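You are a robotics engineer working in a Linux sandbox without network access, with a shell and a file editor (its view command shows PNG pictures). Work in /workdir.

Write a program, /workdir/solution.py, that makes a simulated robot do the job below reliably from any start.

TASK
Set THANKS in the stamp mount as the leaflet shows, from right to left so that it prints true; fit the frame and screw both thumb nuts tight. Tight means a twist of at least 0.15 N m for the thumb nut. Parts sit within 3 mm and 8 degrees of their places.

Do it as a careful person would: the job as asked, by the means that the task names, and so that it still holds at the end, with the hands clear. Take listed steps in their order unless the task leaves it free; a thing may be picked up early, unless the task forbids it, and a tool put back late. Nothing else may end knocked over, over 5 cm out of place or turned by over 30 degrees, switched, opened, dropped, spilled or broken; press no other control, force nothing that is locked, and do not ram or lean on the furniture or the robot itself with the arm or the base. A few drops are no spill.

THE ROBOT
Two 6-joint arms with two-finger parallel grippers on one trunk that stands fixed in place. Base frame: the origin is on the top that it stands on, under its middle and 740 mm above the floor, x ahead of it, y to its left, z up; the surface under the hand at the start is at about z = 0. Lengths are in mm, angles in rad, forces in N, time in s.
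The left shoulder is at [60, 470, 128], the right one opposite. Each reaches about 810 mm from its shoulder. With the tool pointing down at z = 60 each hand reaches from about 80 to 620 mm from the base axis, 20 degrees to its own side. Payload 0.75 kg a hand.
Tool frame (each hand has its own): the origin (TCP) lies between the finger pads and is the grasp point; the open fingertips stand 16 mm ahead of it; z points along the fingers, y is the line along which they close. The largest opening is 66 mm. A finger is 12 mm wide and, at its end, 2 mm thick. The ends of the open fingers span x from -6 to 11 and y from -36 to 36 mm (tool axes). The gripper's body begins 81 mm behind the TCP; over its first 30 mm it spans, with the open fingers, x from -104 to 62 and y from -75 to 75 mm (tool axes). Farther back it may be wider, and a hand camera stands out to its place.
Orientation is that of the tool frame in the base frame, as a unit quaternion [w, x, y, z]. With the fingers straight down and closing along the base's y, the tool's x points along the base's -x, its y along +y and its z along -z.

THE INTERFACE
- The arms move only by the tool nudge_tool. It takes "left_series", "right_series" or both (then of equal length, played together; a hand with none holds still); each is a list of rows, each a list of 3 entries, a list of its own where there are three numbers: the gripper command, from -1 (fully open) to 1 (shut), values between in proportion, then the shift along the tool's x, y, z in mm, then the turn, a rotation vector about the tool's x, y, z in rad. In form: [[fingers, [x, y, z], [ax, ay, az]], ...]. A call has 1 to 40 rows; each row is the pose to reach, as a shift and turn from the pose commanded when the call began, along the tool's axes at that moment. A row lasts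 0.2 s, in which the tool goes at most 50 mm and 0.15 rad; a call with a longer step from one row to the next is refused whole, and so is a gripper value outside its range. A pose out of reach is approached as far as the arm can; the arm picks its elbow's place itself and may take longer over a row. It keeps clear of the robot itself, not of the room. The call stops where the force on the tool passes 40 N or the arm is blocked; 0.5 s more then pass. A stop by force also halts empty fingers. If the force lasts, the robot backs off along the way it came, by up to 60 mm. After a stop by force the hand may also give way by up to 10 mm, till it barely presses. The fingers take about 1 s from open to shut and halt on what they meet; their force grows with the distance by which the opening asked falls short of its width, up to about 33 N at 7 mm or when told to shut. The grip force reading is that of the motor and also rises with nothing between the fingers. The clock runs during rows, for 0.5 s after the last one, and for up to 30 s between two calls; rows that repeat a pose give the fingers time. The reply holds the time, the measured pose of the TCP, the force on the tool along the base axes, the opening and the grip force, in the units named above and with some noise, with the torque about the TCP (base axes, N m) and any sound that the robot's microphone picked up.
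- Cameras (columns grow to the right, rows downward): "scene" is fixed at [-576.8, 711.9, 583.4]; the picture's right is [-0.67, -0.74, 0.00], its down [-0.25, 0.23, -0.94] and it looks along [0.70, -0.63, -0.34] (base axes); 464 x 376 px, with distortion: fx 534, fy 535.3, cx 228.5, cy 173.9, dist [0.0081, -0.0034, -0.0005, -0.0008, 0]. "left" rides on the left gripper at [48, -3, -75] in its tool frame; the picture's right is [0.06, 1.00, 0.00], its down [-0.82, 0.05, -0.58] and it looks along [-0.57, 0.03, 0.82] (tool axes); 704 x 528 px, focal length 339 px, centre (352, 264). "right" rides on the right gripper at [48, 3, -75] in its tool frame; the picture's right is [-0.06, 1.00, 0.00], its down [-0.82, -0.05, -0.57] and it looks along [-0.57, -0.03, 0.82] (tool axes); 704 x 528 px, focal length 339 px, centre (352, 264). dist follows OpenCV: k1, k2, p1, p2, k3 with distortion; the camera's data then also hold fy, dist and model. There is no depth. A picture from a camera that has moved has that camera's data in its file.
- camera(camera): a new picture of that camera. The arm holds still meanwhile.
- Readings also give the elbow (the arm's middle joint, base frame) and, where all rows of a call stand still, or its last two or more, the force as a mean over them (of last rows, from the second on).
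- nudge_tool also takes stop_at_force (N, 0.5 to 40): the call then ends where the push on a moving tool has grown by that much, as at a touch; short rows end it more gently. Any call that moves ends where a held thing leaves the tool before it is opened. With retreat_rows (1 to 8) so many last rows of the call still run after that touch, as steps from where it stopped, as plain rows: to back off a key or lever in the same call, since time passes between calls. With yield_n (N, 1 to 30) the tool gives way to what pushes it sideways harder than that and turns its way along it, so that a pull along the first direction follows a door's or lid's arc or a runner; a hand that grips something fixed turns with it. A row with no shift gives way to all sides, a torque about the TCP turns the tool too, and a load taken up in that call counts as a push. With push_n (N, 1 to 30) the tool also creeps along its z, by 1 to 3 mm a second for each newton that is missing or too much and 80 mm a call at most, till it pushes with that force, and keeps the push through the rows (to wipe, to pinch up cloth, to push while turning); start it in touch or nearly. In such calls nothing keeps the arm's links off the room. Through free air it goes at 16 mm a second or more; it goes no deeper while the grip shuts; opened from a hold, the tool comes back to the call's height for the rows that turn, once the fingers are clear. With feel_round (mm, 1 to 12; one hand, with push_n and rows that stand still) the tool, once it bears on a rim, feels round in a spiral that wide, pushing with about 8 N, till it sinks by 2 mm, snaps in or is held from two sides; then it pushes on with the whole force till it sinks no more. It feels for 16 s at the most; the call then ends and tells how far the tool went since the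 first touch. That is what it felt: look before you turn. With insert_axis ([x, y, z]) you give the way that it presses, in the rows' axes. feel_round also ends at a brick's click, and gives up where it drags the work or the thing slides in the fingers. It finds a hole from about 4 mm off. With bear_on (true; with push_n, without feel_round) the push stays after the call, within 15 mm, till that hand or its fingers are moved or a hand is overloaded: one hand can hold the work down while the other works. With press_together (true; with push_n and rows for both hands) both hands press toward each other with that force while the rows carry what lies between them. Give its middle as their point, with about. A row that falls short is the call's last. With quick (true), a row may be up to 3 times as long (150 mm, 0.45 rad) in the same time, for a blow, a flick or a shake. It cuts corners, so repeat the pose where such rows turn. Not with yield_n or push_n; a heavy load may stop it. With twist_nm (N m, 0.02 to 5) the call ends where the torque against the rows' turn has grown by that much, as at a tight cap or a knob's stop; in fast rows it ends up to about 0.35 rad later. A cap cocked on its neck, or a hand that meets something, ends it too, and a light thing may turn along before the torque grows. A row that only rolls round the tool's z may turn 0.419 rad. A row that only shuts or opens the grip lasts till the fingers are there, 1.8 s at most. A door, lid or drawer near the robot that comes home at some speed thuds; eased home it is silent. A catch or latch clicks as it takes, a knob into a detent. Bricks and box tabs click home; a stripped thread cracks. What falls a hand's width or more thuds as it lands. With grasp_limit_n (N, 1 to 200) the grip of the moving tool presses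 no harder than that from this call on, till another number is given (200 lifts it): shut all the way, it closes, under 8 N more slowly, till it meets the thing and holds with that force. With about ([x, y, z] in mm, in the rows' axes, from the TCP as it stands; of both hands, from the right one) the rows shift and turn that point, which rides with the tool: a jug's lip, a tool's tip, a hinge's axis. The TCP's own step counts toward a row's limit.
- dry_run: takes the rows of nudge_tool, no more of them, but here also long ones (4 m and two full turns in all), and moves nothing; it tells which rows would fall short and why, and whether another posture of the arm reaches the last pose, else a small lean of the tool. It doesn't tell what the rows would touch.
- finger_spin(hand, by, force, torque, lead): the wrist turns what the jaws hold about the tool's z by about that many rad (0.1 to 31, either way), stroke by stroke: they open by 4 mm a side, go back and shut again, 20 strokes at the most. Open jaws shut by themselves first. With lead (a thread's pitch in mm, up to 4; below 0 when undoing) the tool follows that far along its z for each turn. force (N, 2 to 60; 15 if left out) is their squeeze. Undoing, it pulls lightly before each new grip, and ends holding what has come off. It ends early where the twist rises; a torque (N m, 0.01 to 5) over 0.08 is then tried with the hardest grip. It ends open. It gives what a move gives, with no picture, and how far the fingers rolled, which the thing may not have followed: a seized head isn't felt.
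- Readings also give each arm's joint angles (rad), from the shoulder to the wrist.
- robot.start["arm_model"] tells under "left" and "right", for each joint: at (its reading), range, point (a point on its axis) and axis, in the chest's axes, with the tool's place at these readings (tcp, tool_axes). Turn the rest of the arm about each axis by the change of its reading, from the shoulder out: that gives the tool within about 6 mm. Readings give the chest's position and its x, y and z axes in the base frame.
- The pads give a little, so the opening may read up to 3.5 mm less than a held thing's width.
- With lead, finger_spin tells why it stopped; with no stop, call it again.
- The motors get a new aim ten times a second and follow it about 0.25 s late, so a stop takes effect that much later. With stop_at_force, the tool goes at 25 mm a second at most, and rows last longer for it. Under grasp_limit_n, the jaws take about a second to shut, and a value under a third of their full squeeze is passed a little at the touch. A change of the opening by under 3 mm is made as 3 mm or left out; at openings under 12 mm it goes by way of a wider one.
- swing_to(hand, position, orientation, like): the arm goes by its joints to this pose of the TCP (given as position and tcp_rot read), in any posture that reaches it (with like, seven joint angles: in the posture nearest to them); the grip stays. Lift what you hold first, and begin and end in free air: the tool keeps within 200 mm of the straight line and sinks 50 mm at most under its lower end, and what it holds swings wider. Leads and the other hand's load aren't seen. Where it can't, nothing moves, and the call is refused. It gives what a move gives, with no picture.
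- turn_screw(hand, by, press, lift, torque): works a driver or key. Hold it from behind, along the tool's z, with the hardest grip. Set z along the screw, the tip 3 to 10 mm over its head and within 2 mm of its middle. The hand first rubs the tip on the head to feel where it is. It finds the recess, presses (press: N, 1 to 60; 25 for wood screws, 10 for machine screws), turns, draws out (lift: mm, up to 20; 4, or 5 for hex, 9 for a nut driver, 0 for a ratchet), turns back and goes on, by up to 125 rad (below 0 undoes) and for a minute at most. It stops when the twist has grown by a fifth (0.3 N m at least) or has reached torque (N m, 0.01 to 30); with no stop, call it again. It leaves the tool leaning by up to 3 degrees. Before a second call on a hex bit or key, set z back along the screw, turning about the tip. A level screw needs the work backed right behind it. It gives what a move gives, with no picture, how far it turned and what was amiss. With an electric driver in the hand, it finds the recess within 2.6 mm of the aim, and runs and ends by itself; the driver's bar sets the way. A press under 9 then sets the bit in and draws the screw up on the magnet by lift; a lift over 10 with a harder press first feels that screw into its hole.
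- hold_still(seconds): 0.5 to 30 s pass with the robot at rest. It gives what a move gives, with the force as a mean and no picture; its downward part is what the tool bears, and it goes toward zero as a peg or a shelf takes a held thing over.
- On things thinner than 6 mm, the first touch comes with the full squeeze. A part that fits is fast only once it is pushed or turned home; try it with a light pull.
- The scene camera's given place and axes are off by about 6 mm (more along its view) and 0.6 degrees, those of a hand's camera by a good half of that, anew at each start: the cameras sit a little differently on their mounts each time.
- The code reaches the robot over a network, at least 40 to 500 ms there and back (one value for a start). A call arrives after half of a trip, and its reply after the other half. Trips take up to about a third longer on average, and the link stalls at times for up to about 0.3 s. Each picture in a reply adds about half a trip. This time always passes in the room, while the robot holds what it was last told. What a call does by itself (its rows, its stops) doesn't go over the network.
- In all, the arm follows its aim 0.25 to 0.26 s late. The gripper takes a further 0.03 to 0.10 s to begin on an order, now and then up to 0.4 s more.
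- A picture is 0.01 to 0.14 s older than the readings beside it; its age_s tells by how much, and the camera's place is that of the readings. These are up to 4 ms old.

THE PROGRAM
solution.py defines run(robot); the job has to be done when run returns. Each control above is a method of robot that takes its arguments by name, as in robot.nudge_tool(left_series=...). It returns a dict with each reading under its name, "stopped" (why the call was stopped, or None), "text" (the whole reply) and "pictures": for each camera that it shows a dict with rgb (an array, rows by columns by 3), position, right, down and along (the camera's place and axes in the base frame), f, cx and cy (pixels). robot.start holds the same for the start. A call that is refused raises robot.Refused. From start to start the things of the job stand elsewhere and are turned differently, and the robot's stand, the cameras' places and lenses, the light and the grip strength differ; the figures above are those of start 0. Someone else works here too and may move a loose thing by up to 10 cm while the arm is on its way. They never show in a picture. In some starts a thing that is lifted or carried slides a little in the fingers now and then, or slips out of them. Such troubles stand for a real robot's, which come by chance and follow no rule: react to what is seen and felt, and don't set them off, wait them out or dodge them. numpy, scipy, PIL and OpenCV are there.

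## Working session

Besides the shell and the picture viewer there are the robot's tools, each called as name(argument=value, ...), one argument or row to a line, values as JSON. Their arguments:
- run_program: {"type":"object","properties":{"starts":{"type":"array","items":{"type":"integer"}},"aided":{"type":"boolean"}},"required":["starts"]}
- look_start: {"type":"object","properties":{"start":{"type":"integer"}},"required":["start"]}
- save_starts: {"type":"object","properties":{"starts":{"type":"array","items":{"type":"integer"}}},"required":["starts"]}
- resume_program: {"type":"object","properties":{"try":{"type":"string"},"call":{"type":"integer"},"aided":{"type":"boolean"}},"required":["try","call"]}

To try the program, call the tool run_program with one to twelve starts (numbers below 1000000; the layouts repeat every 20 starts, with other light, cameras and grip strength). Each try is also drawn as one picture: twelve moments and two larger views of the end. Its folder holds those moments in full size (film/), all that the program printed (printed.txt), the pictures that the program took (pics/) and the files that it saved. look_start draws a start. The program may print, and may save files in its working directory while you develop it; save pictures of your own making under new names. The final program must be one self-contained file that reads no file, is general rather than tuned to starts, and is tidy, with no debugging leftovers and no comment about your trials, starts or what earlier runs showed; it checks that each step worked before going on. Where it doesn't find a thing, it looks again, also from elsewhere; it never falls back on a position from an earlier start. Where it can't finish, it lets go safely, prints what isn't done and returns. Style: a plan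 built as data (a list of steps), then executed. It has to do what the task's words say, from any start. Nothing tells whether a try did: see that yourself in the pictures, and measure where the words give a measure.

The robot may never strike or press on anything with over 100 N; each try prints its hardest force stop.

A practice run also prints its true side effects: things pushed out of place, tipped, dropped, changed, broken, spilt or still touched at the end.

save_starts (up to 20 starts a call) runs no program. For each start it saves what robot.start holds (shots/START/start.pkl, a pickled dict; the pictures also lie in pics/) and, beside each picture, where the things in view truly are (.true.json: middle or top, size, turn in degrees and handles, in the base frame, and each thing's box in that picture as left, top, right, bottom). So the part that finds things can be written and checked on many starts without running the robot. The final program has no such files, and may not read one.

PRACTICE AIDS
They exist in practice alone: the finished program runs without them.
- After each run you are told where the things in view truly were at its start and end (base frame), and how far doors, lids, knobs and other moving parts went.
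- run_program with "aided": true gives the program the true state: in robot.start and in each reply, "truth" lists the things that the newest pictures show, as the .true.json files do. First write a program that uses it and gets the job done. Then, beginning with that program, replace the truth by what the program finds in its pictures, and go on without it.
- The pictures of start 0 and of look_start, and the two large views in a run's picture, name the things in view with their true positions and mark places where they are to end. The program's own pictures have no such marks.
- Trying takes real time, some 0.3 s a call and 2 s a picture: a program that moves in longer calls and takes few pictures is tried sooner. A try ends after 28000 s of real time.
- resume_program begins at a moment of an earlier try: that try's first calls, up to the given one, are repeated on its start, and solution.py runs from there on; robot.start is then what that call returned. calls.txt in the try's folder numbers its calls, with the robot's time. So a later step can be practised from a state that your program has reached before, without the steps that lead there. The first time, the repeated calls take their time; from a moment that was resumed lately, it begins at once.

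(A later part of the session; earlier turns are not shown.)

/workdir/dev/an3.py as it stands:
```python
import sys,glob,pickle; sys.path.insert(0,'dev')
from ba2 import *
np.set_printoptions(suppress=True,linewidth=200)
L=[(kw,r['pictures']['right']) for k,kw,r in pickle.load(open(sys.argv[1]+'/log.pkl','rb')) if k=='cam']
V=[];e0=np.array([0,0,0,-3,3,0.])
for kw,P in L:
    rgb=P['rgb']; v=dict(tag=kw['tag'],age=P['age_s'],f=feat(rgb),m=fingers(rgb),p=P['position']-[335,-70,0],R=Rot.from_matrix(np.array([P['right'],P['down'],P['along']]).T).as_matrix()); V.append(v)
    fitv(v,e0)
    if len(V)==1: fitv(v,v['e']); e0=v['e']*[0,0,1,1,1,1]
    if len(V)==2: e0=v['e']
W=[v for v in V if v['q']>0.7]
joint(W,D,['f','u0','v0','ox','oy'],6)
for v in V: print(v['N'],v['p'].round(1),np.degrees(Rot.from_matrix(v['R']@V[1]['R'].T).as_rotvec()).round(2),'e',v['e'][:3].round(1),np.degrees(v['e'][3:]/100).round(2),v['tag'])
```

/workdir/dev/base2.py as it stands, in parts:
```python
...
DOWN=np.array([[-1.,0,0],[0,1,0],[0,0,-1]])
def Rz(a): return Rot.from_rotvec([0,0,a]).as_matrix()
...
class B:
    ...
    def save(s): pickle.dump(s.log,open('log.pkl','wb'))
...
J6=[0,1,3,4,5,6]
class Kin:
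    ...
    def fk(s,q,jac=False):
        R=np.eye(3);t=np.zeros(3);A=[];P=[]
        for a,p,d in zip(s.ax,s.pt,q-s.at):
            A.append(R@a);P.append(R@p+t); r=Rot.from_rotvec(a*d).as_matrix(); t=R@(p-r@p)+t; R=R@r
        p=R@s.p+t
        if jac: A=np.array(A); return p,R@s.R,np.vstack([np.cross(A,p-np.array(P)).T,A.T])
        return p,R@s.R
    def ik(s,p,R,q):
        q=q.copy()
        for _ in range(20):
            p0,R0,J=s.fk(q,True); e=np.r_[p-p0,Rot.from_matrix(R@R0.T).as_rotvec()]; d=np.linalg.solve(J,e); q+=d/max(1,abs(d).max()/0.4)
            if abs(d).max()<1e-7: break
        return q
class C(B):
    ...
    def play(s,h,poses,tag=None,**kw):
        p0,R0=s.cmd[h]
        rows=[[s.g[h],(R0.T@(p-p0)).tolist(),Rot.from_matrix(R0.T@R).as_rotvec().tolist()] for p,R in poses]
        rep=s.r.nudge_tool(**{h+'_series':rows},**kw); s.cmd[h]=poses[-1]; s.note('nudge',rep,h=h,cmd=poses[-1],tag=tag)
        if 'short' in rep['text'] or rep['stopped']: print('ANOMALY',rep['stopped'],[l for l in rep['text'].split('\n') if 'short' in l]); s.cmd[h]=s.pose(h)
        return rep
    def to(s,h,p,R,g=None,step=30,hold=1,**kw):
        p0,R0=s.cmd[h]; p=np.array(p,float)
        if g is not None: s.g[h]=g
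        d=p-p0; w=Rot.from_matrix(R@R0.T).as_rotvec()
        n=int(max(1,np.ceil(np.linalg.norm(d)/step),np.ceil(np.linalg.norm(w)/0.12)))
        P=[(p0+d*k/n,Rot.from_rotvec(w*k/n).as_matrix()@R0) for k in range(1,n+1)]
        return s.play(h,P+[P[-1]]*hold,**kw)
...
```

```bash
cd /workdir; python3 dev/an3.py runs/006_start3
```

```text
{'f': 342.036, 'u0': 351.107, 'v0': 264.955, 'ox': -0.181, 'oy': 0.115} 0.1419464424252599
573 [-46.9   0.5 206.7] [  0.03  -1.42 -89.72] e [-2.8 -3.6  2.2] [-2.77 -1.43  2.03] a
443 [  -1.4 -111.1  166.6] [0. 0. 0.] e [ 8.8 -2.3  5.8] [-2.8  -1.18  2.63] series
459 [  -1.7 -111.4  166.5] [-0.    0.01  0.  ] e [ 8.8 -2.6  5.8] [-2.74 -1.18  2.62] series
465 [  -1.8 -111.5  166.5] [-0.01  0.01 -0.  ] e [ 8.7 -2.6  5.8] [-2.74 -1.23  2.62] series
463 [  -1.8 -111.6  166.5] [-0.01  0.01 -0.  ] e [ 8.9 -2.5  5.7] [-2.71 -1.16  2.63] series
462 [  -1.8 -111.6  166.5] [-0.    0.01 -0.  ] e [ 8.8 -2.6  5.7] [-2.7  -1.17  2.63] series
457 [  -1.8 -111.6  166.5] [-0.    0.01 -0.  ] e [ 8.7 -2.6  5.7] [-2.71 -1.2   2.63] series
460 [  -1.8 -111.6  166.6] [-0.    0.01 -0.  ] e [ 8.7 -2.6  5.6] [-2.71 -1.22  2.63] series
464 [  -1.6 -111.8  166.6] [-0.01  0.02  0.01] e [ 8.5 -2.4  5.7] [-2.72 -1.21  2.62] series
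487 [  -2.6 -112.4  171.2] [-0.67  0.77  0.01] e [ 8.9 -2.3  5.9] [-2.74 -1.19  2.59] ('pitch', 0.03)
490 [  -1.5 -111.1  179.6] [-1.21  1.23 -0.02] e [ 8.7 -2.3  6.1] [-2.8  -1.25  2.52] ('pitch', 0.06)
510 [   0.7 -108.4  180.6] [-2.97  2.65 -0.01] e [ 8.8 -2.   6.1] [-2.8  -1.18  2.47] ('pitch', 0.1)
524 [   3.5 -105.2  181.7] [-5.32  4.53 -0.01] e [ 8.8 -1.6  6.5] [-2.8  -1.23  2.42] ('pitch', 0.15)
512 [  8.6 -99.1 184.2] [-9.52  8.03 -0.01] e [ 8.8 -1.   6.6] [-2.8  -1.16  2.3 ] ('pitch', 0.25)
515 [   3.3 -105.4  168.8] [-4.66  4.01 -0.01] e [ 8.8 -1.5  6.1] [-2.8  -1.22  2.53] ('pitch', 0.1)
488 [  -0.3 -110.2  166.8] [-1.56  1.34  0.03] e [ 8.7 -2.1  6.1] [-2.78 -1.17  2.6 ] ('pitch', 0.03)
456 [  -2.1 -111.6  166.3] [0.05 0.31 0.03] e [ 8.8 -2.4  5.6] [-2.76 -1.2   2.62] ('pitch', 0)
467 [  -3.2 -113.3  165.8] [ 1.46 -0.85  0.02] e [ 8.7 -2.5  5.2] [-2.72 -1.18  2.66] ('pitch', -0.03)
465 [  -4.9 -115.2  164.6] [ 2.56 -1.76  0.02] e [ 8.9 -2.6  5.5] [-2.75 -1.16  2.68] ('pitch', -0.06)
438 [  -6.6 -117.4  163.1] [ 4.36 -3.27  0.02] e [ 8.5 -2.8  5.3] [-2.74 -1.2   2.72] ('pitch', -0.1)
383 [  -8.8 -120.2  160.7] [ 6.75 -5.24  0.04] e [ 8.5 -1.3  5.5] [-2.98 -1.17  2.75] ('pitch', -0.15)
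364 [ -12.7 -125.3  155.6] [11.1  -8.97  0.1 ] e [8.1 1.  5.5] [-3.27 -1.22  2.84] ('pitch', -0.25)
433 [  -8.3 -120.8  172.1] [ 5.72 -4.61  0.12] e [ 8.4 -2.7  5.4] [-2.78 -1.21  2.65] ('pitch', -0.1)
447 [  -5.5 -116.7  176. ] [ 2.57 -2.02  0.11] e [ 8.8 -2.9  5.9] [-2.79 -1.19  2.59] ('pitch', -0.03)
452 [  -3.9 -115.   176.8] [ 1.44 -1.08  0.1 ] e [ 8.5 -2.6  5.8] [-2.78 -1.24  2.58] ('pitch', 0)
467 [  -3. -115.  176.] [2.33 0.37 0.13] e [ 8.8 -3.   5.7] [-2.78 -1.23  2.59] ('roll', 0.03)
482 [  -1.2 -116.4  175.2] [3.33 1.86 0.11] e [ 8.9 -2.7  5. ] [-2.79 -1.2   2.64] ('roll', 0.06)
491 [   1.6 -117.8  174.3] [4.91 3.37 0.12] e [ 8.9 -3.4  4.5] [-2.73 -1.15  2.67] ('roll', 0.1)
485 [   5.1 -120.1  173.5] [6.95 5.21 0.13] e [ 8.8 -3.5  3.6] [-2.72 -1.06  2.71] ('roll', 0.15)
376 [  10.1 -125.   168.4] [10.46 10.04  0.12] e [8.9 0.3 3.2] [-3.23 -0.95  2.89] ('roll', 0.25)
502 [   3.  -118.4  170. ] [ 4.54  4.12 -0.01] e [ 8.7 -3.2  4.4] [-2.71 -1.1   2.69] ('roll', 0.1)
486 [  -0.3 -115.7  171.8] [1.8  1.17 0.42] e [ 8.8 -2.7  5.3] [-2.78 -1.14  2.63] ('roll', 0.03)
473 [  -1.4 -114.1  172.5] [ 1.   -0.24  0.37] e [ 8.8 -2.5  5.5] [-2.76 -1.22  2.59] ('roll', 0)
452 [  -4.1 -112.   173.3] [-0.24 -1.78  0.38] e [ 8.8 -2.1  6.2] [-2.79 -1.23  2.56] ('roll', -0.03)
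461 [  -5.9 -110.6  174.4] [-1.27 -2.96  0.42] e [ 8.7 -1.9  6.5] [-2.8  -1.22  2.52] ('roll', -0.06)
464 [  -8.2 -108.5  175.9] [-2.62 -4.98  0.34] e [ 8.4 -1.5  7. ] [-2.83 -1.31  2.48] ('roll', -0.1)
464 [ -10.3 -106.1  177.3] [-4.02 -7.22  0.26] e [ 8.2 -1.5  7.9] [-2.81 -1.34  2.4 ] ('roll', -0.15)
501 [ -17.7 -102.1  182.5] [ -7.56 -11.76   0.26] e [ 7.9 -0.7  8.9] [-2.78 -1.43  2.27] ('roll', -0.25)
465 [  -9.6 -107.9  176. ] [-2.92 -4.93  0.33] e [ 8.5 -1.7  7.1] [-2.8  -1.32  2.46] ('roll', -0.1)
452 [  -5.4 -111.1  173.8] [-0.59 -1.84  0.38] e [ 8.6 -2.2  6.3] [-2.78 -1.25  2.54] ('roll', -0.03)
451 [  -3.6 -112.3  172.8] [ 0.68 -0.5   0.34] e [ 8.6 -2.5  5.8] [-2.78 -1.26  2.6 ] ('roll', 0)
399 [ 17.2 -75.2 187.1] [ 1.22 -0.62 24.75] e [9.2 0.5 6.2] [-2.72 -1.54  2.31] ('yaw', 2.0)
388 [ 33.7 -56.7 187.2] [ 1.12 -0.37 47.5 ] e [9.5 3.4 5.9] [-2.69 -1.46  2.21] ('yaw', 2.4)
424 [-19.4 -69.9 181.3] [  0.27  -0.67 -20.81] e [ 6.  -4.4  5.2] [-2.7  -1.43  2.34] ('yaw', 1.2)
207 [-41.  -43.5 186.2] [  0.77  -1.21 -55.37] e [-12.6   1.9  20.3] [-2.94 -5.39  2.18] ('yaw', 0.6)
174 [-48.1   1.6 187.9] [  0.46  -1.55 -89.65] e [33.6 -2.2  2.1] [-2.86  6.8   2.32] ('yaw', 0)
54 [-37.2  44.7 187.5] [  -0.18   -1.56 -123.98] e [-17.7  24.7 -36.9] [-12.56 -13.29   1.22] ('yaw', -0.6)
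200 [-14.4  73.  187.4] [  -0.18   -1.7  -158.47] e [-1.   5.  -0.6] [-2.84 -3.19  1.92] ('yaw', -1.2)
178 [  3.3  76.6 186.5] [  -1.16   -1.74 -179.65] e [-17.4   8.2  -2.2] [-3.21 -9.42  1.72] ('yaw', -1.57)
166 [ -3.  -56.3 136.3] [-0.09  0.07 -0.08] e [ 8.  -2.3  5.2] [-2.64 -1.36  2.64] shut
166 [ -3.1 -56.9 129.4] [ 0.65 -0.43 -0.02] e [ 8.1 -1.7  5.2] [-2.74 -1.33  2.69] ('press', 55, [334.9, -79.3, 54.3], [3.3, 4.9, 2.6], [-0.17, 0.23, 0.0])
162 [ -3.6 -57.6 123.3] [ 1.03 -0.72 -0.03] e [ 8.  -2.2  5. ] [-2.58 -1.27  2.72] ('press', 45, [334.5, -79.4, 48.5], [1.1, 3.6, 3.3], [-0.23, 0.21, -0.01])
140 [ -3.3 -56.9 118.7] [ 1.21 -0.84 -0.01] e [ 8.2 -2.2  5. ] [-2.56 -1.29  2.75] ('press', 38, [335.3, -78.5, 44.2], [1.1, 1.3, 3.7], [-0.2, 0.2, -0.01])
133 [ -2.9 -56.5 112.3] [ 1.27 -0.92 -0.02] e [ 8.1 -2.1  5. ] [-2.56 -1.22  2.82] ('press', 32, [335.6, -78.0, 38.0], [0.9, 0.8, 3.6], [-0.16, 0.19, -0.08])
94 [ -2.9 -56.7 109.2] [ 1.33 -0.95 -0.02] e [ 7.7 -2.6  5.1] [-2.46 -1.35  2.82] ('press', 26, [335.6, -78.0, 34.8], [1.7, 2.7, 12.5], [-0.27, 0.25, 0.0])
97 [ -2.8 -56.4 109. ] [ 1.58 -1.14 -0.01] e [ 4.9 -3.2  5.3] [-2.56 -2.8   2.67] ('press', 20, [336.0, -77.6, 34.7], [-1.1, -2.4, 19.1], [-0.39, 0.3, -0.03])
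80 [ -2.8 -57.  108.6] [ 1.94 -1.43  0.02] e [ 3.8 -3.1  5.4] [-2.65 -3.22  2.61] ('press', 14, [336.2, -77.6, 34.6], [-2.9, -4.8, 26.3], [-0.57, 0.39, -0.03])
83 [ -2.5 -57.1 108.6] [ 2.01 -1.46  0.21] e [ 3.3 -2.9  5.3] [-2.64 -3.45  2.59] ('side', [3, 0], [336.4, -77.6, 34.6], [-12.4, -14.7, 21.5], [-0.29, 0.15, 0.07])
76 [ -1.2 -56.3 108.4] [ 2.26 -1.46  0.33] e [ 3.3 -3.7  5.4] [-2.55 -3.47  2.61] ('side', [6, 0], [337.8, -76.4, 34.8], [-13.3, -14.6, 20.8], [-0.12, 0.0, 0.05])
78 [ -1.6 -56.2 108.3] [ 2.36 -1.65  0.24] e [ 3.2 -3.9  5.3] [-2.55 -3.54  2.63] ('side', [0, 0], [337.8, -76.4, 34.8], [-1.3, -1.3, 25.7], [-0.44, 0.35, 0.04])
111 [ -2.2 -56.7 108.1] [ 2.65 -2.04  0.19] e [ 3.3 -3.   5.2] [-2.72 -3.48  2.65] ('side', [-3, 0], [337.7, -76.5, 34.8], [2.0, 1.5, 22.5], [-0.33, 0.25, 0.01])
90 [ -2.7 -57.  108. ] [ 2.77 -2.37  0.12] e [ 3.1 -3.4  5.1] [-2.6  -3.52  2.66] ('side', [-6, 0], [337.6, -76.6, 34.8], [5.3, 3.3, 20.7], [-0.3, 0.19, 0.03])
85 [ -2.5 -56.9 108. ] [ 2.71 -2.24  0.19] e [ 3.1 -3.1  5.2] [-2.67 -3.56  2.64] ('side', [0, 0], [337.6, -76.6, 34.9], [-9.0, -11.7, 16.6], [0.05, -0.2, 0.03])
80 [ -2.3 -56.3 108.1] [ 2.37 -1.98  0.2 ] e [ 3.4 -3.6  5.5] [-2.59 -3.52  2.63] ('side', [0, 3], [337.7, -76.4, 34.8], [-9.8, -15.3, 18.9], [0.08, -0.14, 0.02])
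81 [ -0.9 -54.4 108.2] [ 2.29 -1.9   0.21] e [ 3.2 -3.4  5.6] [-2.62 -3.53  2.62] ('side', [0, 6], [338.7, -74.6, 34.8], [-10.6, -18.0, 20.5], [0.1, 0.0, 0.02])
85 [ -1.1 -54.7 108.2] [ 2.61 -2.16  0.19] e [ 3.  -3.8  5.2] [-2.6  -3.51  2.65] ('side', [0, 0], [338.8, -74.7, 34.8], [2.9, 2.9, 21.8], [-0.41, 0.17, 0.05])
80 [ -1.4 -55.5 107.7] [ 2.98 -2.31  0.27] e [ 3.1 -3.4  5.4] [-2.64 -3.55  2.63] ('side', [0, -3], [338.8, -74.8, 34.9], [3.2, 6.7, 20.0], [-0.34, 0.06, 0.0])
97 [ -1.5 -56.4 107.5] [ 3.48 -2.56  0.27] e [ 3.1 -3.5  5.1] [-2.58 -3.43  2.66] ('side', [0, -6], [338.7, -75.1, 35.0], [6.1, 11.8, 18.6], [-0.27, 0.05, -0.01])
77 [ -1.6 -55.8 107.6] [ 3.16 -2.34  0.31] e [ 3.5 -3.5  5.3] [-2.62 -3.43  2.63] ('side', [0, 0], [338.7, -75.0, 34.9], [-4.9, -8.0, 15.5], [0.26, -0.16, 0.04])
```

```bash
cd /workdir
cat dev/base2.py > solution.py; cat >> solution.py <<'E'
def run(robot):
    b=C(robot); h='right'; Y=Rz(np.pi/2)@DOWN; P=np.array([335,-100,90.]); K=b.K[h]
    def pr(t,r,qc): print(t,r['time_s'],r['right_position'],np.round((np.array(r['right_joint angles'])[J6]-q0)*1000).astype(int),'cmd',np.round((qc-q0)*1000).astype(int),r['right_ft_force'],r['right_moment'])
    b.to('left',[250,330,250],DOWN)
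    r=b.to(h,P,Y); q0=K.ik(P,Y,b.q(h)); pr('arr',r,q0)
    for k in range(6): pr('null',b.play(h,[(P,Y)]),q0)
    for k in range(5): pr('hold',robot.hold_still(seconds=0.5),q0)
    for k in range(4): pr('null4',b.play(h,[(P,Y)]*4),q0)
    for j,seq in ((1,[10,20,30,34,38,42,20,0,-10,-14,-18,-22,0]),(2,[6,10,14,18,10,4,0,-4,-8,-12,0]),(4,[4,8,12,16,8,4,0,-4,-8,-12,0]),(0,[2,4,6,8,4,0,-2,-4,0]),(3,[3,6,9,12,6,3,0,-3,-6,0])):
        for a in seq:
            q=q0.copy(); q[j]+=a/1000; pr(f'j{j}',b.play(h,[K.fk(q)]*2),q)
E
```

```text
(no output)
```

run_program(
  starts=[3],
  aided=true,
)

```text
start 3: the program ran to its end; ended at 79 s after 71 calls; force stops 0; side effects: none; picture: runs/007_start3/film.png
truly, at the start (base frame, mm): letter t block middle [249.0, 147.0, 14.0], turned 49.0 degrees; letter h block middle [286.0, -309.0, 14.0], turned 45.0 degrees; letter a block middle [443.0, -146.0, 14.0], turned -134.0 degrees; letter n block middle [387.0, -350.0, 14.0], turned 82.0 degrees; letter k block middle [394.0, 3.0, 14.0], turned 159.0 degrees; letter s block middle [237.0, -225.0, 14.0], turned -171.0 degrees; metal frame middle [237.0, -70.0, 14.0], turned -90.0 degrees; thumb nut middle [159.0, 9.0, 6.0], turned 86.0 degrees; thumb nut middle [337.0, -263.0, 6.0], turned 27.0 degrees; letter o block middle [439.0, 60.0, 14.0], turned -94.0 degrees; stamp mount middle [335.0, -70.0, 20.0], turned -90.0 degrees; letter u block middle [435.0, -96.0, 14.0], turned -87.0 degrees; frame rest middle [237.0, -70.0, 6.0], turned -90.0 degrees; leaflet middle [602.0, -64.0, 133.0], turned -96.0 degrees
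truly, at the end (base frame, mm): letter t block middle [249.0, 147.0, 14.0], turned 49.0 degrees; letter h block middle [286.0, -309.0, 14.0], turned 45.0 degrees; letter a block middle [443.0, -146.0, 14.0], turned -134.0 degrees; letter n block middle [387.0, -350.0, 14.0], turned 82.0 degrees; letter k block middle [394.0, 3.0, 14.0], turned 159.0 degrees; letter s block middle [237.0, -225.0, 14.0], turned -171.0 degrees; metal frame middle [237.0, -70.0, 14.0], turned -90.0 degrees; thumb nut middle [159.0, 9.0, 6.0], turned 86.0 degrees; thumb nut middle [337.0, -263.0, 6.0], turned 27.0 degrees; stamp mount middle [335.0, -70.0, 20.0], turned -90.0 degrees; letter u block middle [435.0, -96.0, 14.0], turned -87.0 degrees; frame rest middle [237.0, -70.0, 6.0], turned -90.0 degrees; letter o block middle [439.0, 60.0, 14.0], turned -94.0 degrees; leaflet middle [602.0, -64.0, 133.0], turned -96.0 degrees
3, 1.4, 0.5] [-0.25, 0.16, -0.03]
j4 56.3 [335.0, -100.3, 87.9] [ 0  7 -4 -1  5  1] cmd [ 0  0  0  0 -4  0] [-1.5, -3.2, -0.8] [-0.15, 0.05, 0.03]
j4 57.3 [335.1, -100.1, 88.0] [ 0  7 -4 -1  5  1] cmd [ 0  0  0  0 -8  0] [-4.7, -6.2, -1.4] [-0.01, 0.0, -0.02]
j4 58.3 [336.4, -98.5, 88.3] [ 0  7 -4 -1 -5  1] cmd [  0   0   0   0 -12   0] [0.1, -0.5, 1.2] [-0.21, 0.1, -0.03]
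j4 59.4 [335.5, -99.7, 88.1] [ 0  7 -4 -1  3  1] cmd [0 0 0 0 0 0] [0.4, -0.9, -0.4] [0.24, -0.18, -0.07]
j0 60.4 [335.4, -99.8, 88.1] [ 0  7 -4 -1  3  1] cmd [2 0 0 0 0 0] [-1.0, -2.0, -1.0] [0.23, -0.24, 0.03]
j0 61.5 [334.7, -99.7, 88.3] [ 2  7 -4 -1  5  1] cmd [4 0 0 0 0 0] [-2.0, -4.1, -2.4] [0.2, -0.2, 0.03]
j0 62.6 [334.0, -98.9, 88.2] [ 3  7 -4 -1  5  1] cmd [6 0 0 0 0 0] [2.9, 3.2, 1.1] [-0.11, 0.03, 0.01]
j0 63.6 [333.6, -98.7, 88.1] [ 5  7 -4 -1  5  1] cmd [8 0 0 0 0 0] [0.4, -0.2, -0.2] [-0.05, 0.03, 0.02]
j0 64.7 [333.6, -98.7, 88.1] [ 5  7 -4 -1  5  1] cmd [4 0 0 0 0 0] [1.4, 3.9, 0.9] [-0.13, 0.04, 0.02]
j0 65.7 [334.9, -99.7, 88.0] [ 0  7 -4 -1  5 -1] cmd [0 0 0 0 0 0] [-0.9, -0.7, 0.0] [-0.07, 0.04, -0.02]
j0 66.7 [335.2, -99.9, 88.0] [ 0  7 -4 -1  5  1] cmd [-2  0  0  0  0  0] [-0.3, 0.1, 0.2] [-0.01, 0.04, 0.04]
j0 67.7 [336.0, -100.8, 87.9] [-2  7 -4 -1  5  1] cmd [-4  0  0  0  0  0] [2.6, 2.6, 0.9] [-0.11, 0.05, -0.01]
j0 68.8 [336.0, -100.8, 87.9] [-2  7 -4 -1  3  1] cmd [0 0 0 0 0 0] [2.7, 3.5, 1.5] [-0.14, 0.04, -0.02]
j3 69.8 [335.9, -100.9, 87.8] [-2  7 -4 -1  3  1] cmd [0 0 0 3 0 0] [1.2, 1.7, 0.1] [0.0, -0.03, 0.0]
j3 70.8 [335.5, -100.6, 87.8] [-2  7 -4 -1  3  1] cmd [0 0 0 6 0 0] [-0.4, -1.4, -1.2] [0.09, -0.08, 0.04]
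j3 71.8 [334.6, -99.8, 87.9] [ 2  7 -4 -1  5  5] cmd [0 0 0 9 0 0] [3.2, 2.4, 0.0] [0.0, 0.0, 0.01]
j3 72.9 [333.6, -99.1, 86.7] [ 2  7  2  4 -2  5] cmd [ 0  0  0 12  0  0] [4.8, 5.5, 1.8] [-0.25, 0.12, 0.02]
j3 73.9 [333.6, -99.1, 86.7] [ 2  7  2  4 -2  5] cmd [0 0 0 6 0 0] [1.0, 0.8, -1.2] [0.04, -0.06, 0.02]
j3 74.9 [333.6, -99.2, 86.7] [ 2  7  2  4 -2  5] cmd [0 0 0 3 0 0] [0.5, 2.6, -0.6] [0.04, -0.1, 0.0]
j3 75.9 [333.8, -99.4, 86.7] [ 0  5  2  4 -2  3] cmd [0 0 0 0 0 0] [-1.0, -0.6, -0.3] [0.08, -0.12, -0.01]
j3 77.0 [335.4, -100.8, 86.8] [ 0  5  2 -4 -2  5] cmd [ 0  0  0 -3  0  0] [0.7, 1.0, -1.3] [0.23, -0.09, -0.03]
j3 78.0 [335.4, -100.8, 86.8] [ 0  5  2 -6 -2  5] cmd [ 0  0  0 -6  0  0] [-0.8, -0.9, -1.2] [0.14, -0.05, -0.05]
j3 79.0 [335.4, -100.8, 86.9] [ 0  5  2 -6 -2  5] cmd [0 0 0 0 0 0] [-0.5, -2.3, -1.4] [0.12, -0.13, -0.01]
```

```bash
cd /workdir; cat runs/007_start3/printed.txt
```

```text
arr 6.7 [335.0, -101.7, 93.1] [-2 -7  2 -2  7  8] cmd [0 0 0 0 0 0] [-5.9, -7.7, 0.5] [-0.22, 0.11, 0.01]
null 7.5 [335.2, -101.4, 93.1] [-2 -7  0 -2  7  6] cmd [0 0 0 0 0 0] [-4.6, -5.5, -0.4] [-0.24, 0.17, 0.01]
null 8.3 [335.2, -101.3, 93.1] [ 0 -7  0 -2  5  6] cmd [0 0 0 0 0 0] [-4.1, -5.2, 0.1] [-0.24, 0.12, 0.0]
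null 9.2 [335.3, -101.2, 93.1] [ 0 -7  0 -2  5  6] cmd [0 0 0 0 0 0] [-3.1, -5.4, 1.3] [-0.22, 0.12, -0.02]
null 10.0 [335.4, -100.9, 93.2] [ 0 -7  0 -2  5  6] cmd [0 0 0 0 0 0] [-2.9, -4.5, 0.6] [-0.23, 0.14, -0.02]
null 10.8 [335.4, -100.8, 93.2] [ 0 -7  0 -2  5  6] cmd [0 0 0 0 0 0] [-4.4, -5.1, 0.6] [-0.17, 0.13, -0.02]
null 11.7 [335.5, -100.7, 93.1] [ 0 -5 -2 -2  5  6] cmd [0 0 0 0 0 0] [-2.1, -5.1, 1.0] [-0.16, 0.15, -0.01]
hold 12.8 [335.5, -100.6, 93.1] [ 0 -5 -2 -2  5  6] cmd [0 0 0 0 0 0] [-3.4, -3.7, 1.0] [-0.15, 0.07, -0.04]
hold 13.9 [335.5, -100.5, 93.0] [ 0 -5 -2 -2  5  6] cmd [0 0 0 0 0 0] [-3.2, -3.9, 1.1] [-0.13, 0.13, -0.01]
hold 15.1 [335.6, -100.4, 93.0] [ 0 -5 -2 -2  5  6] cmd [0 0 0 0 0 0] [-2.7, -4.1, 0.8] [-0.17, 0.08, 0.0]
hold 16.3 [335.6, -100.5, 92.8] [ 0 -5 -2 -2  5  6] cmd [0 0 0 0 0 0] [-2.7, -3.2, 1.9] [-0.14, 0.06, 0.0]
hold 17.4 [335.6, -100.4, 92.7] [ 0 -5 -2 -2  5  6] cmd [0 0 0 0 0 0] [-3.0, -3.7, 1.9] [-0.11, 0.09, -0.03]
null4 19.0 [335.6, -100.3, 92.6] [ 0 -4 -2 -2  3  6] cmd [0 0 0 0 0 0] [-3.2, -3.7, 1.1] [-0.13, 0.08, -0.05]
null4 20.4 [335.6, -100.2, 92.5] [ 0 -4 -2 -2  3  6] cmd [0 0 0 0 0 0] [-1.7, -3.0, 0.2] [-0.1, 0.1, -0.02]
null4 21.9 [335.6, -100.1, 92.4] [ 0 -4 -4 -2  3  6] cmd [0 0 0 0 0 0] [-2.1, -2.9, 0.7] [-0.07, 0.04, -0.02]
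null4 23.3 [335.7, -100.1, 92.3] [ 0 -4 -4 -2  3  6] cmd [0 0 0 0 0 0] [-2.2, -2.9, 0.9] [-0.1, -0.01, -0.01]
j1 24.3 [334.7, -100.9, 88.9] [ 0  3 -2 -2  5  6] cmd [ 0 10  0  0  0  0] [-6.4, -8.4, -0.9] [0.17, -0.17, 0.0]
j1 25.4 [335.3, -100.0, 85.9] [ 0 10 -2 -2  0  6] cmd [ 0 20  0  0  0  0] [-2.2, -3.4, 1.4] [0.07, -0.1, 0.01]
j1 26.4 [334.6, -101.4, 80.3] [ 0 23 -2 -2  3  6] cmd [ 0 30  0  0  0  0] [-3.6, -7.1, -0.3] [0.22, -0.18, -0.02]
j1 27.4 [334.5, -101.7, 78.2] [ 0 26 -2 -2  3  6] cmd [ 0 34  0  0  0  0] [-3.7, -4.1, 0.6] [-0.09, 0.06, 0.0]
j1 28.5 [334.7, -101.4, 78.0] [ 0 28 -2 -2  3  6] cmd [ 0 38  0  0  0  0] [-1.7, -1.7, 2.4] [-0.24, 0.17, 0.0]
j1 29.5 [334.0, -100.6, 75.2] [ 0 33 -2  3  0  6] cmd [ 0 42  0  0  0  0] [-3.8, -4.3, 1.4] [0.03, -0.12, -0.01]
j1 30.5 [334.2, -101.4, 75.4] [ 0 33 -2 -1  3  1] cmd [ 0 20  0  0  0  0] [1.4, 0.5, -1.2] [0.08, 0.02, 0.01]
j1 31.5 [334.4, -101.0, 76.2] [ 0 31 -2 -1  3  1] cmd [0 0 0 0 0 0] [1.9, 3.8, -5.3] [0.2, -0.19, 0.03]
j1 32.6 [334.9, -100.8, 83.0] [ 0 16 -2 -1  5  1] cmd [  0 -10   0   0   0   0] [7.3, 9.1, -0.6] [-0.23, 0.11, -0.01]
j1 33.6 [334.9, -100.8, 83.3] [ 0 16 -2 -1  5  1] cmd [  0 -14   0   0   0   0] [2.1, 2.1, -3.9] [0.14, -0.2, 0.02]
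j1 34.6 [334.6, -100.6, 84.0] [ 0 16 -2 -1  5  1] cmd [  0 -18   0   0   0   0] [0.7, 2.8, -5.3] [0.2, -0.19, 0.02]
j1 35.6 [335.1, -100.8, 87.2] [ 0  9 -4 -4  7  3] cmd [  0 -22   0   0   0   0] [6.5, 6.7, -2.0] [-0.08, 0.14, 0.0]
j1 36.7 [334.7, -99.9, 87.2] [ 0  7 -2  1  3  1] cmd [0 0 0 0 0 0] [2.3, 3.8, -0.6] [0.0, -0.07, 0.02]
j2 37.7 [333.9, -101.3, 85.9] [0 7 2 1 3 1] cmd [0 0 6 0 0 0] [5.4, 7.0, 2.0] [-0.28, 0.12, -0.01]
j2 38.7 [333.4, -101.9, 84.7] [0 7 7 1 2 1] cmd [ 0  0 10  0  0  0] [3.0, 5.0, 1.5] [-0.18, 0.1, -0.01]
j2 39.7 [333.2, -102.2, 84.4] [0 7 9 1 2 1] cmd [ 0  0 14  0  0  0] [4.8, 5.6, 1.9] [-0.22, 0.17, 0.01]
j2 40.8 [333.4, -103.0, 84.2] [ 0  7 10 -2  2  1] cmd [ 0  0 18  0  0  0] [3.9, 3.6, 2.3] [0.12, 0.03, 0.01]
j2 41.8 [333.3, -103.0, 84.2] [ 0  7 10 -2  2  1] cmd [ 0  0 10  0  0  0] [-1.5, -0.9, -0.6] [0.12, -0.12, 0.0]
j2 42.8 [334.0, -102.4, 84.6] [ 0  7  7 -2  2  1] cmd [0 0 4 0 0 0] [0.7, 1.4, 0.8] [-0.24, 0.14, -0.03]
j2 43.8 [334.5, -101.9, 85.5] [ 0  7  5 -2  2  1] cmd [0 0 0 0 0 0] [-4.8, -5.7, -2.9] [0.04, -0.08, 0.04]
j2 44.9 [335.4, -100.9, 87.4] [ 0  7 -2 -2  5  1] cmd [ 0  0 -4  0  0  0] [-4.7, -7.5, -2.7] [0.22, -0.19, -0.03]
j2 45.9 [335.5, -100.7, 87.7] [ 0  7 -4 -2  5  1] cmd [ 0  0 -8  0  0  0] [-2.8, -4.6, -2.3] [-0.23, 0.13, 0.0]
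j2 46.9 [336.3, -98.9, 89.5] [ 0  7 -9 -2  3  1] cmd [  0   0 -12   0   0   0] [-4.3, -6.5, -2.6] [0.08, -0.11, 0.0]
j2 48.0 [335.8, -99.8, 87.1] [ 0  7  0 -2 -2  1] cmd [0 0 0 0 0 0] [4.9, 6.5, 2.5] [-0.22, 0.15, -0.01]
j4 49.0 [334.3, -99.9, 87.1] [0 7 0 3 2 1] cmd [0 0 0 0 4 0] [0.6, 0.7, -0.9] [0.18, -0.25, -0.01]
j4 50.0 [334.4, -101.2, 87.2] [ 0  7  0 -1  7  1] cmd [0 0 0 0 8 0] [-0.3, -1.1, -1.2] [0.17, -0.08, -0.02]
j4 51.1 [334.3, -101.2, 87.3] [ 0  7  0 -1  7  1] cmd [ 0  0  0  0 12  0] [4.3, 3.7, -0.2] [0.08, -0.01, 0.01]
j4 52.1 [332.9, -103.2, 87.5] [ 0  7  0 -1 19  1] cmd [ 0  0  0  0 16  0] [-4.8, -7.8, -2.7] [0.26, -0.2, 0.02]
j4 53.2 [334.1, -101.9, 87.6] [ 0  7 -2 -1 12  1] cmd [0 0 0 0 8 0] [-0.3, 0.4, 0.3] [-0.23, 0.1, -0.04]
j4 54.2 [334.1, -101.8, 87.7] [ 0  7 -2 -1 12  1] cmd [0 0 0 0 4 0] [-1.4, -3.2, -1.3] [-0.14, 0.06, 0.02]
j4 55.2 [334.9, -100.3, 87.8] [ 0  7 -4 -1  5  1] cmd [0 0 0 0 0 0] [2.3, 1.4, 0.5] [-0.25, 0.16, -0.03]
j4 56.3 [335.0, -100.3, 87.9] [ 0  7 -4 -1  5  1] cmd [ 0  0  0  0 -4  0] [-1.5, -3.2, -0.8] [-0.15, 0.05, 0.03]
j4 57.3 [335.1, -100.1, 88.0] [ 0  7 -4 -1  5  1] cmd [ 0  0  0  0 -8  0] [-4.7, -6.2, -1.4] [-0.01, 0.0, -0.02]
j4 58.3 [336.4, -98.5, 88.3] [ 0  7 -4 -1 -5  1] cmd [  0   0   0   0 -12   0] [0.1, -0.5, 1.2] [-0.21, 0.1, -0.03]
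j4 59.4 [335.5, -99.7, 88.1] [ 0  7 -4 -1  3  1] cmd [0 0 0 0 0 0] [0.4, -0.9, -0.4] [0.24, -0.18, -0.07]
j0 60.4 [335.4, -99.8, 88.1] [ 0  7 -4 -1  3  1] cmd [2 0 0 0 0 0] [-1.0, -2.0, -1.0] [0.23, -0.24, 0.03]
j0 61.5 [334.7, -99.7, 88.3] [ 2  7 -4 -1  5  1] cmd [4 0 0 0 0 0] [-2.0, -4.1, -2.4] [0.2, -0.2, 0.03]
j0 62.6 [334.0, -98.9, 88.2] [ 3  7 -4 -1  5  1] cmd [6 0 0 0 0 0] [2.9, 3.2, 1.1] [-0.11, 0.03, 0.01]
j0 63.6 [333.6, -98.7, 88.1] [ 5  7 -4 -1  5  1] cmd [8 0 0 0 0 0] [0.4, -0.2, -0.2] [-0.05, 0.03, 0.02]
j0 64.7 [333.6, -98.7, 88.1] [ 5  7 -4 -1  5  1] cmd [4 0 0 0 0 0] [1.4, 3.9, 0.9] [-0.13, 0.04, 0.02]
j0 65.7 [334.9, -99.7, 88.0] [ 0  7 -4 -1  5 -1] cmd [0 0 0 0 0 0] [-0.9, -0.7, 0.0] [-0.07, 0.04, -0.02]
j0 66.7 [335.2, -99.9, 88.0] [ 0  7 -4 -1  5  1] cmd [-2  0  0  0  0  0] [-0.3, 0.1, 0.2] [-0.01, 0.04, 0.04]
j0 67.7 [336.0, -100.8, 87.9] [-2  7 -4 -1  5  1] cmd [-4  0  0  0  0  0] [2.6, 2.6, 0.9] [-0.11, 0.05, -0.01]
j0 68.8 [336.0, -100.8, 87.9] [-2  7 -4 -1  3  1] cmd [0 0 0 0 0 0] [2.7, 3.5, 1.5] [-0.14, 0.04, -0.02]
j3 69.8 [335.9, -100.9, 87.8] [-2  7 -4 -1  3  1] cmd [0 0 0 3 0 0] [1.2, 1.7, 0.1] [0.0, -0.03, 0.0]
j3 70.8 [335.5, -100.6, 87.8] [-2  7 -4 -1  3  1] cmd [0 0 0 6 0 0] [-0.4, -1.4, -1.2] [0.09, -0.08, 0.04]
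j3 71.8 [334.6, -99.8, 87.9] [ 2  7 -4 -1  5  5] cmd [0 0 0 9 0 0] [3.2, 2.4, 0.0] [0.0, 0.0, 0.01]
j3 72.9 [333.6, -99.1, 86.7] [ 2  7  2  4 -2  5] cmd [ 0  0  0 12  0  0] [4.8, 5.5, 1.8] [-0.25, 0.12, 0.02]
j3 73.9 [333.6, -99.1, 86.7] [ 2  7  2  4 -2  5] cmd [0 0 0 6 0 0] [1.0, 0.8, -1.2] [0.04, -0.06, 0.02]
j3 74.9 [333.6, -99.2, 86.7] [ 2  7  2  4 -2  5] cmd [0 0 0 3 0 0] [0.5, 2.6, -0.6] [0.04, -0.1, 0.0]
j3 75.9 [333.8, -99.4, 86.7] [ 0  5  2  4 -2  3] cmd [0 0 0 0 0 0] [-1.0, -0.6, -0.3] [0.08, -0.12, -0.01]
j3 77.0 [335.4, -100.8, 86.8] [ 0  5  2 -4 -2  5] cmd [ 0  0  0 -3  0  0] [0.7, 1.0, -1.3] [0.23, -0.09, -0.03]
j3 78.0 [335.4, -100.8, 86.8] [ 0  5  2 -6 -2  5] cmd [ 0  0  0 -6  0  0] [-0.8, -0.9, -1.2] [0.14, -0.05, -0.05]
j3 79.0 [335.4, -100.8, 86.9] [ 0  5  2 -6 -2  5] cmd [0 0 0 0 0 0] [-0.5, -2.3, -1.4] [0.12, -0.13, -0.01]
```

```bash
cd /workdir
P=runs/003_start0/pics; F=($(ls $P/*right.png)); echo ${F[@]:31:7};  python3 - <<E
from PIL import Image
fs="${F[0]} ${F[@]:32:5}".split()
fs[0]='runs/003_start0/pics/064_right.png'
M=Image.new('RGB',(704*3,400*2))
for k,f in enumerate(fs): M.paste(Image.open(f).crop((0,128,704,528)).point(lambda v:min(255,int(255*(v/160)**0.7))),((k%3)*704,(k//3)*400))
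M.save('dev/m1.png')
E
```

```text
runs/003_start0/pics/076_right.png runs/003_start0/pics/080_right.png runs/003_start0/pics/082_right.png runs/003_start0/pics/085_right.png runs/003_start0/pics/087_right.png runs/003_start0/pics/089_right.png runs/003_start0/pics/092_right.png
```

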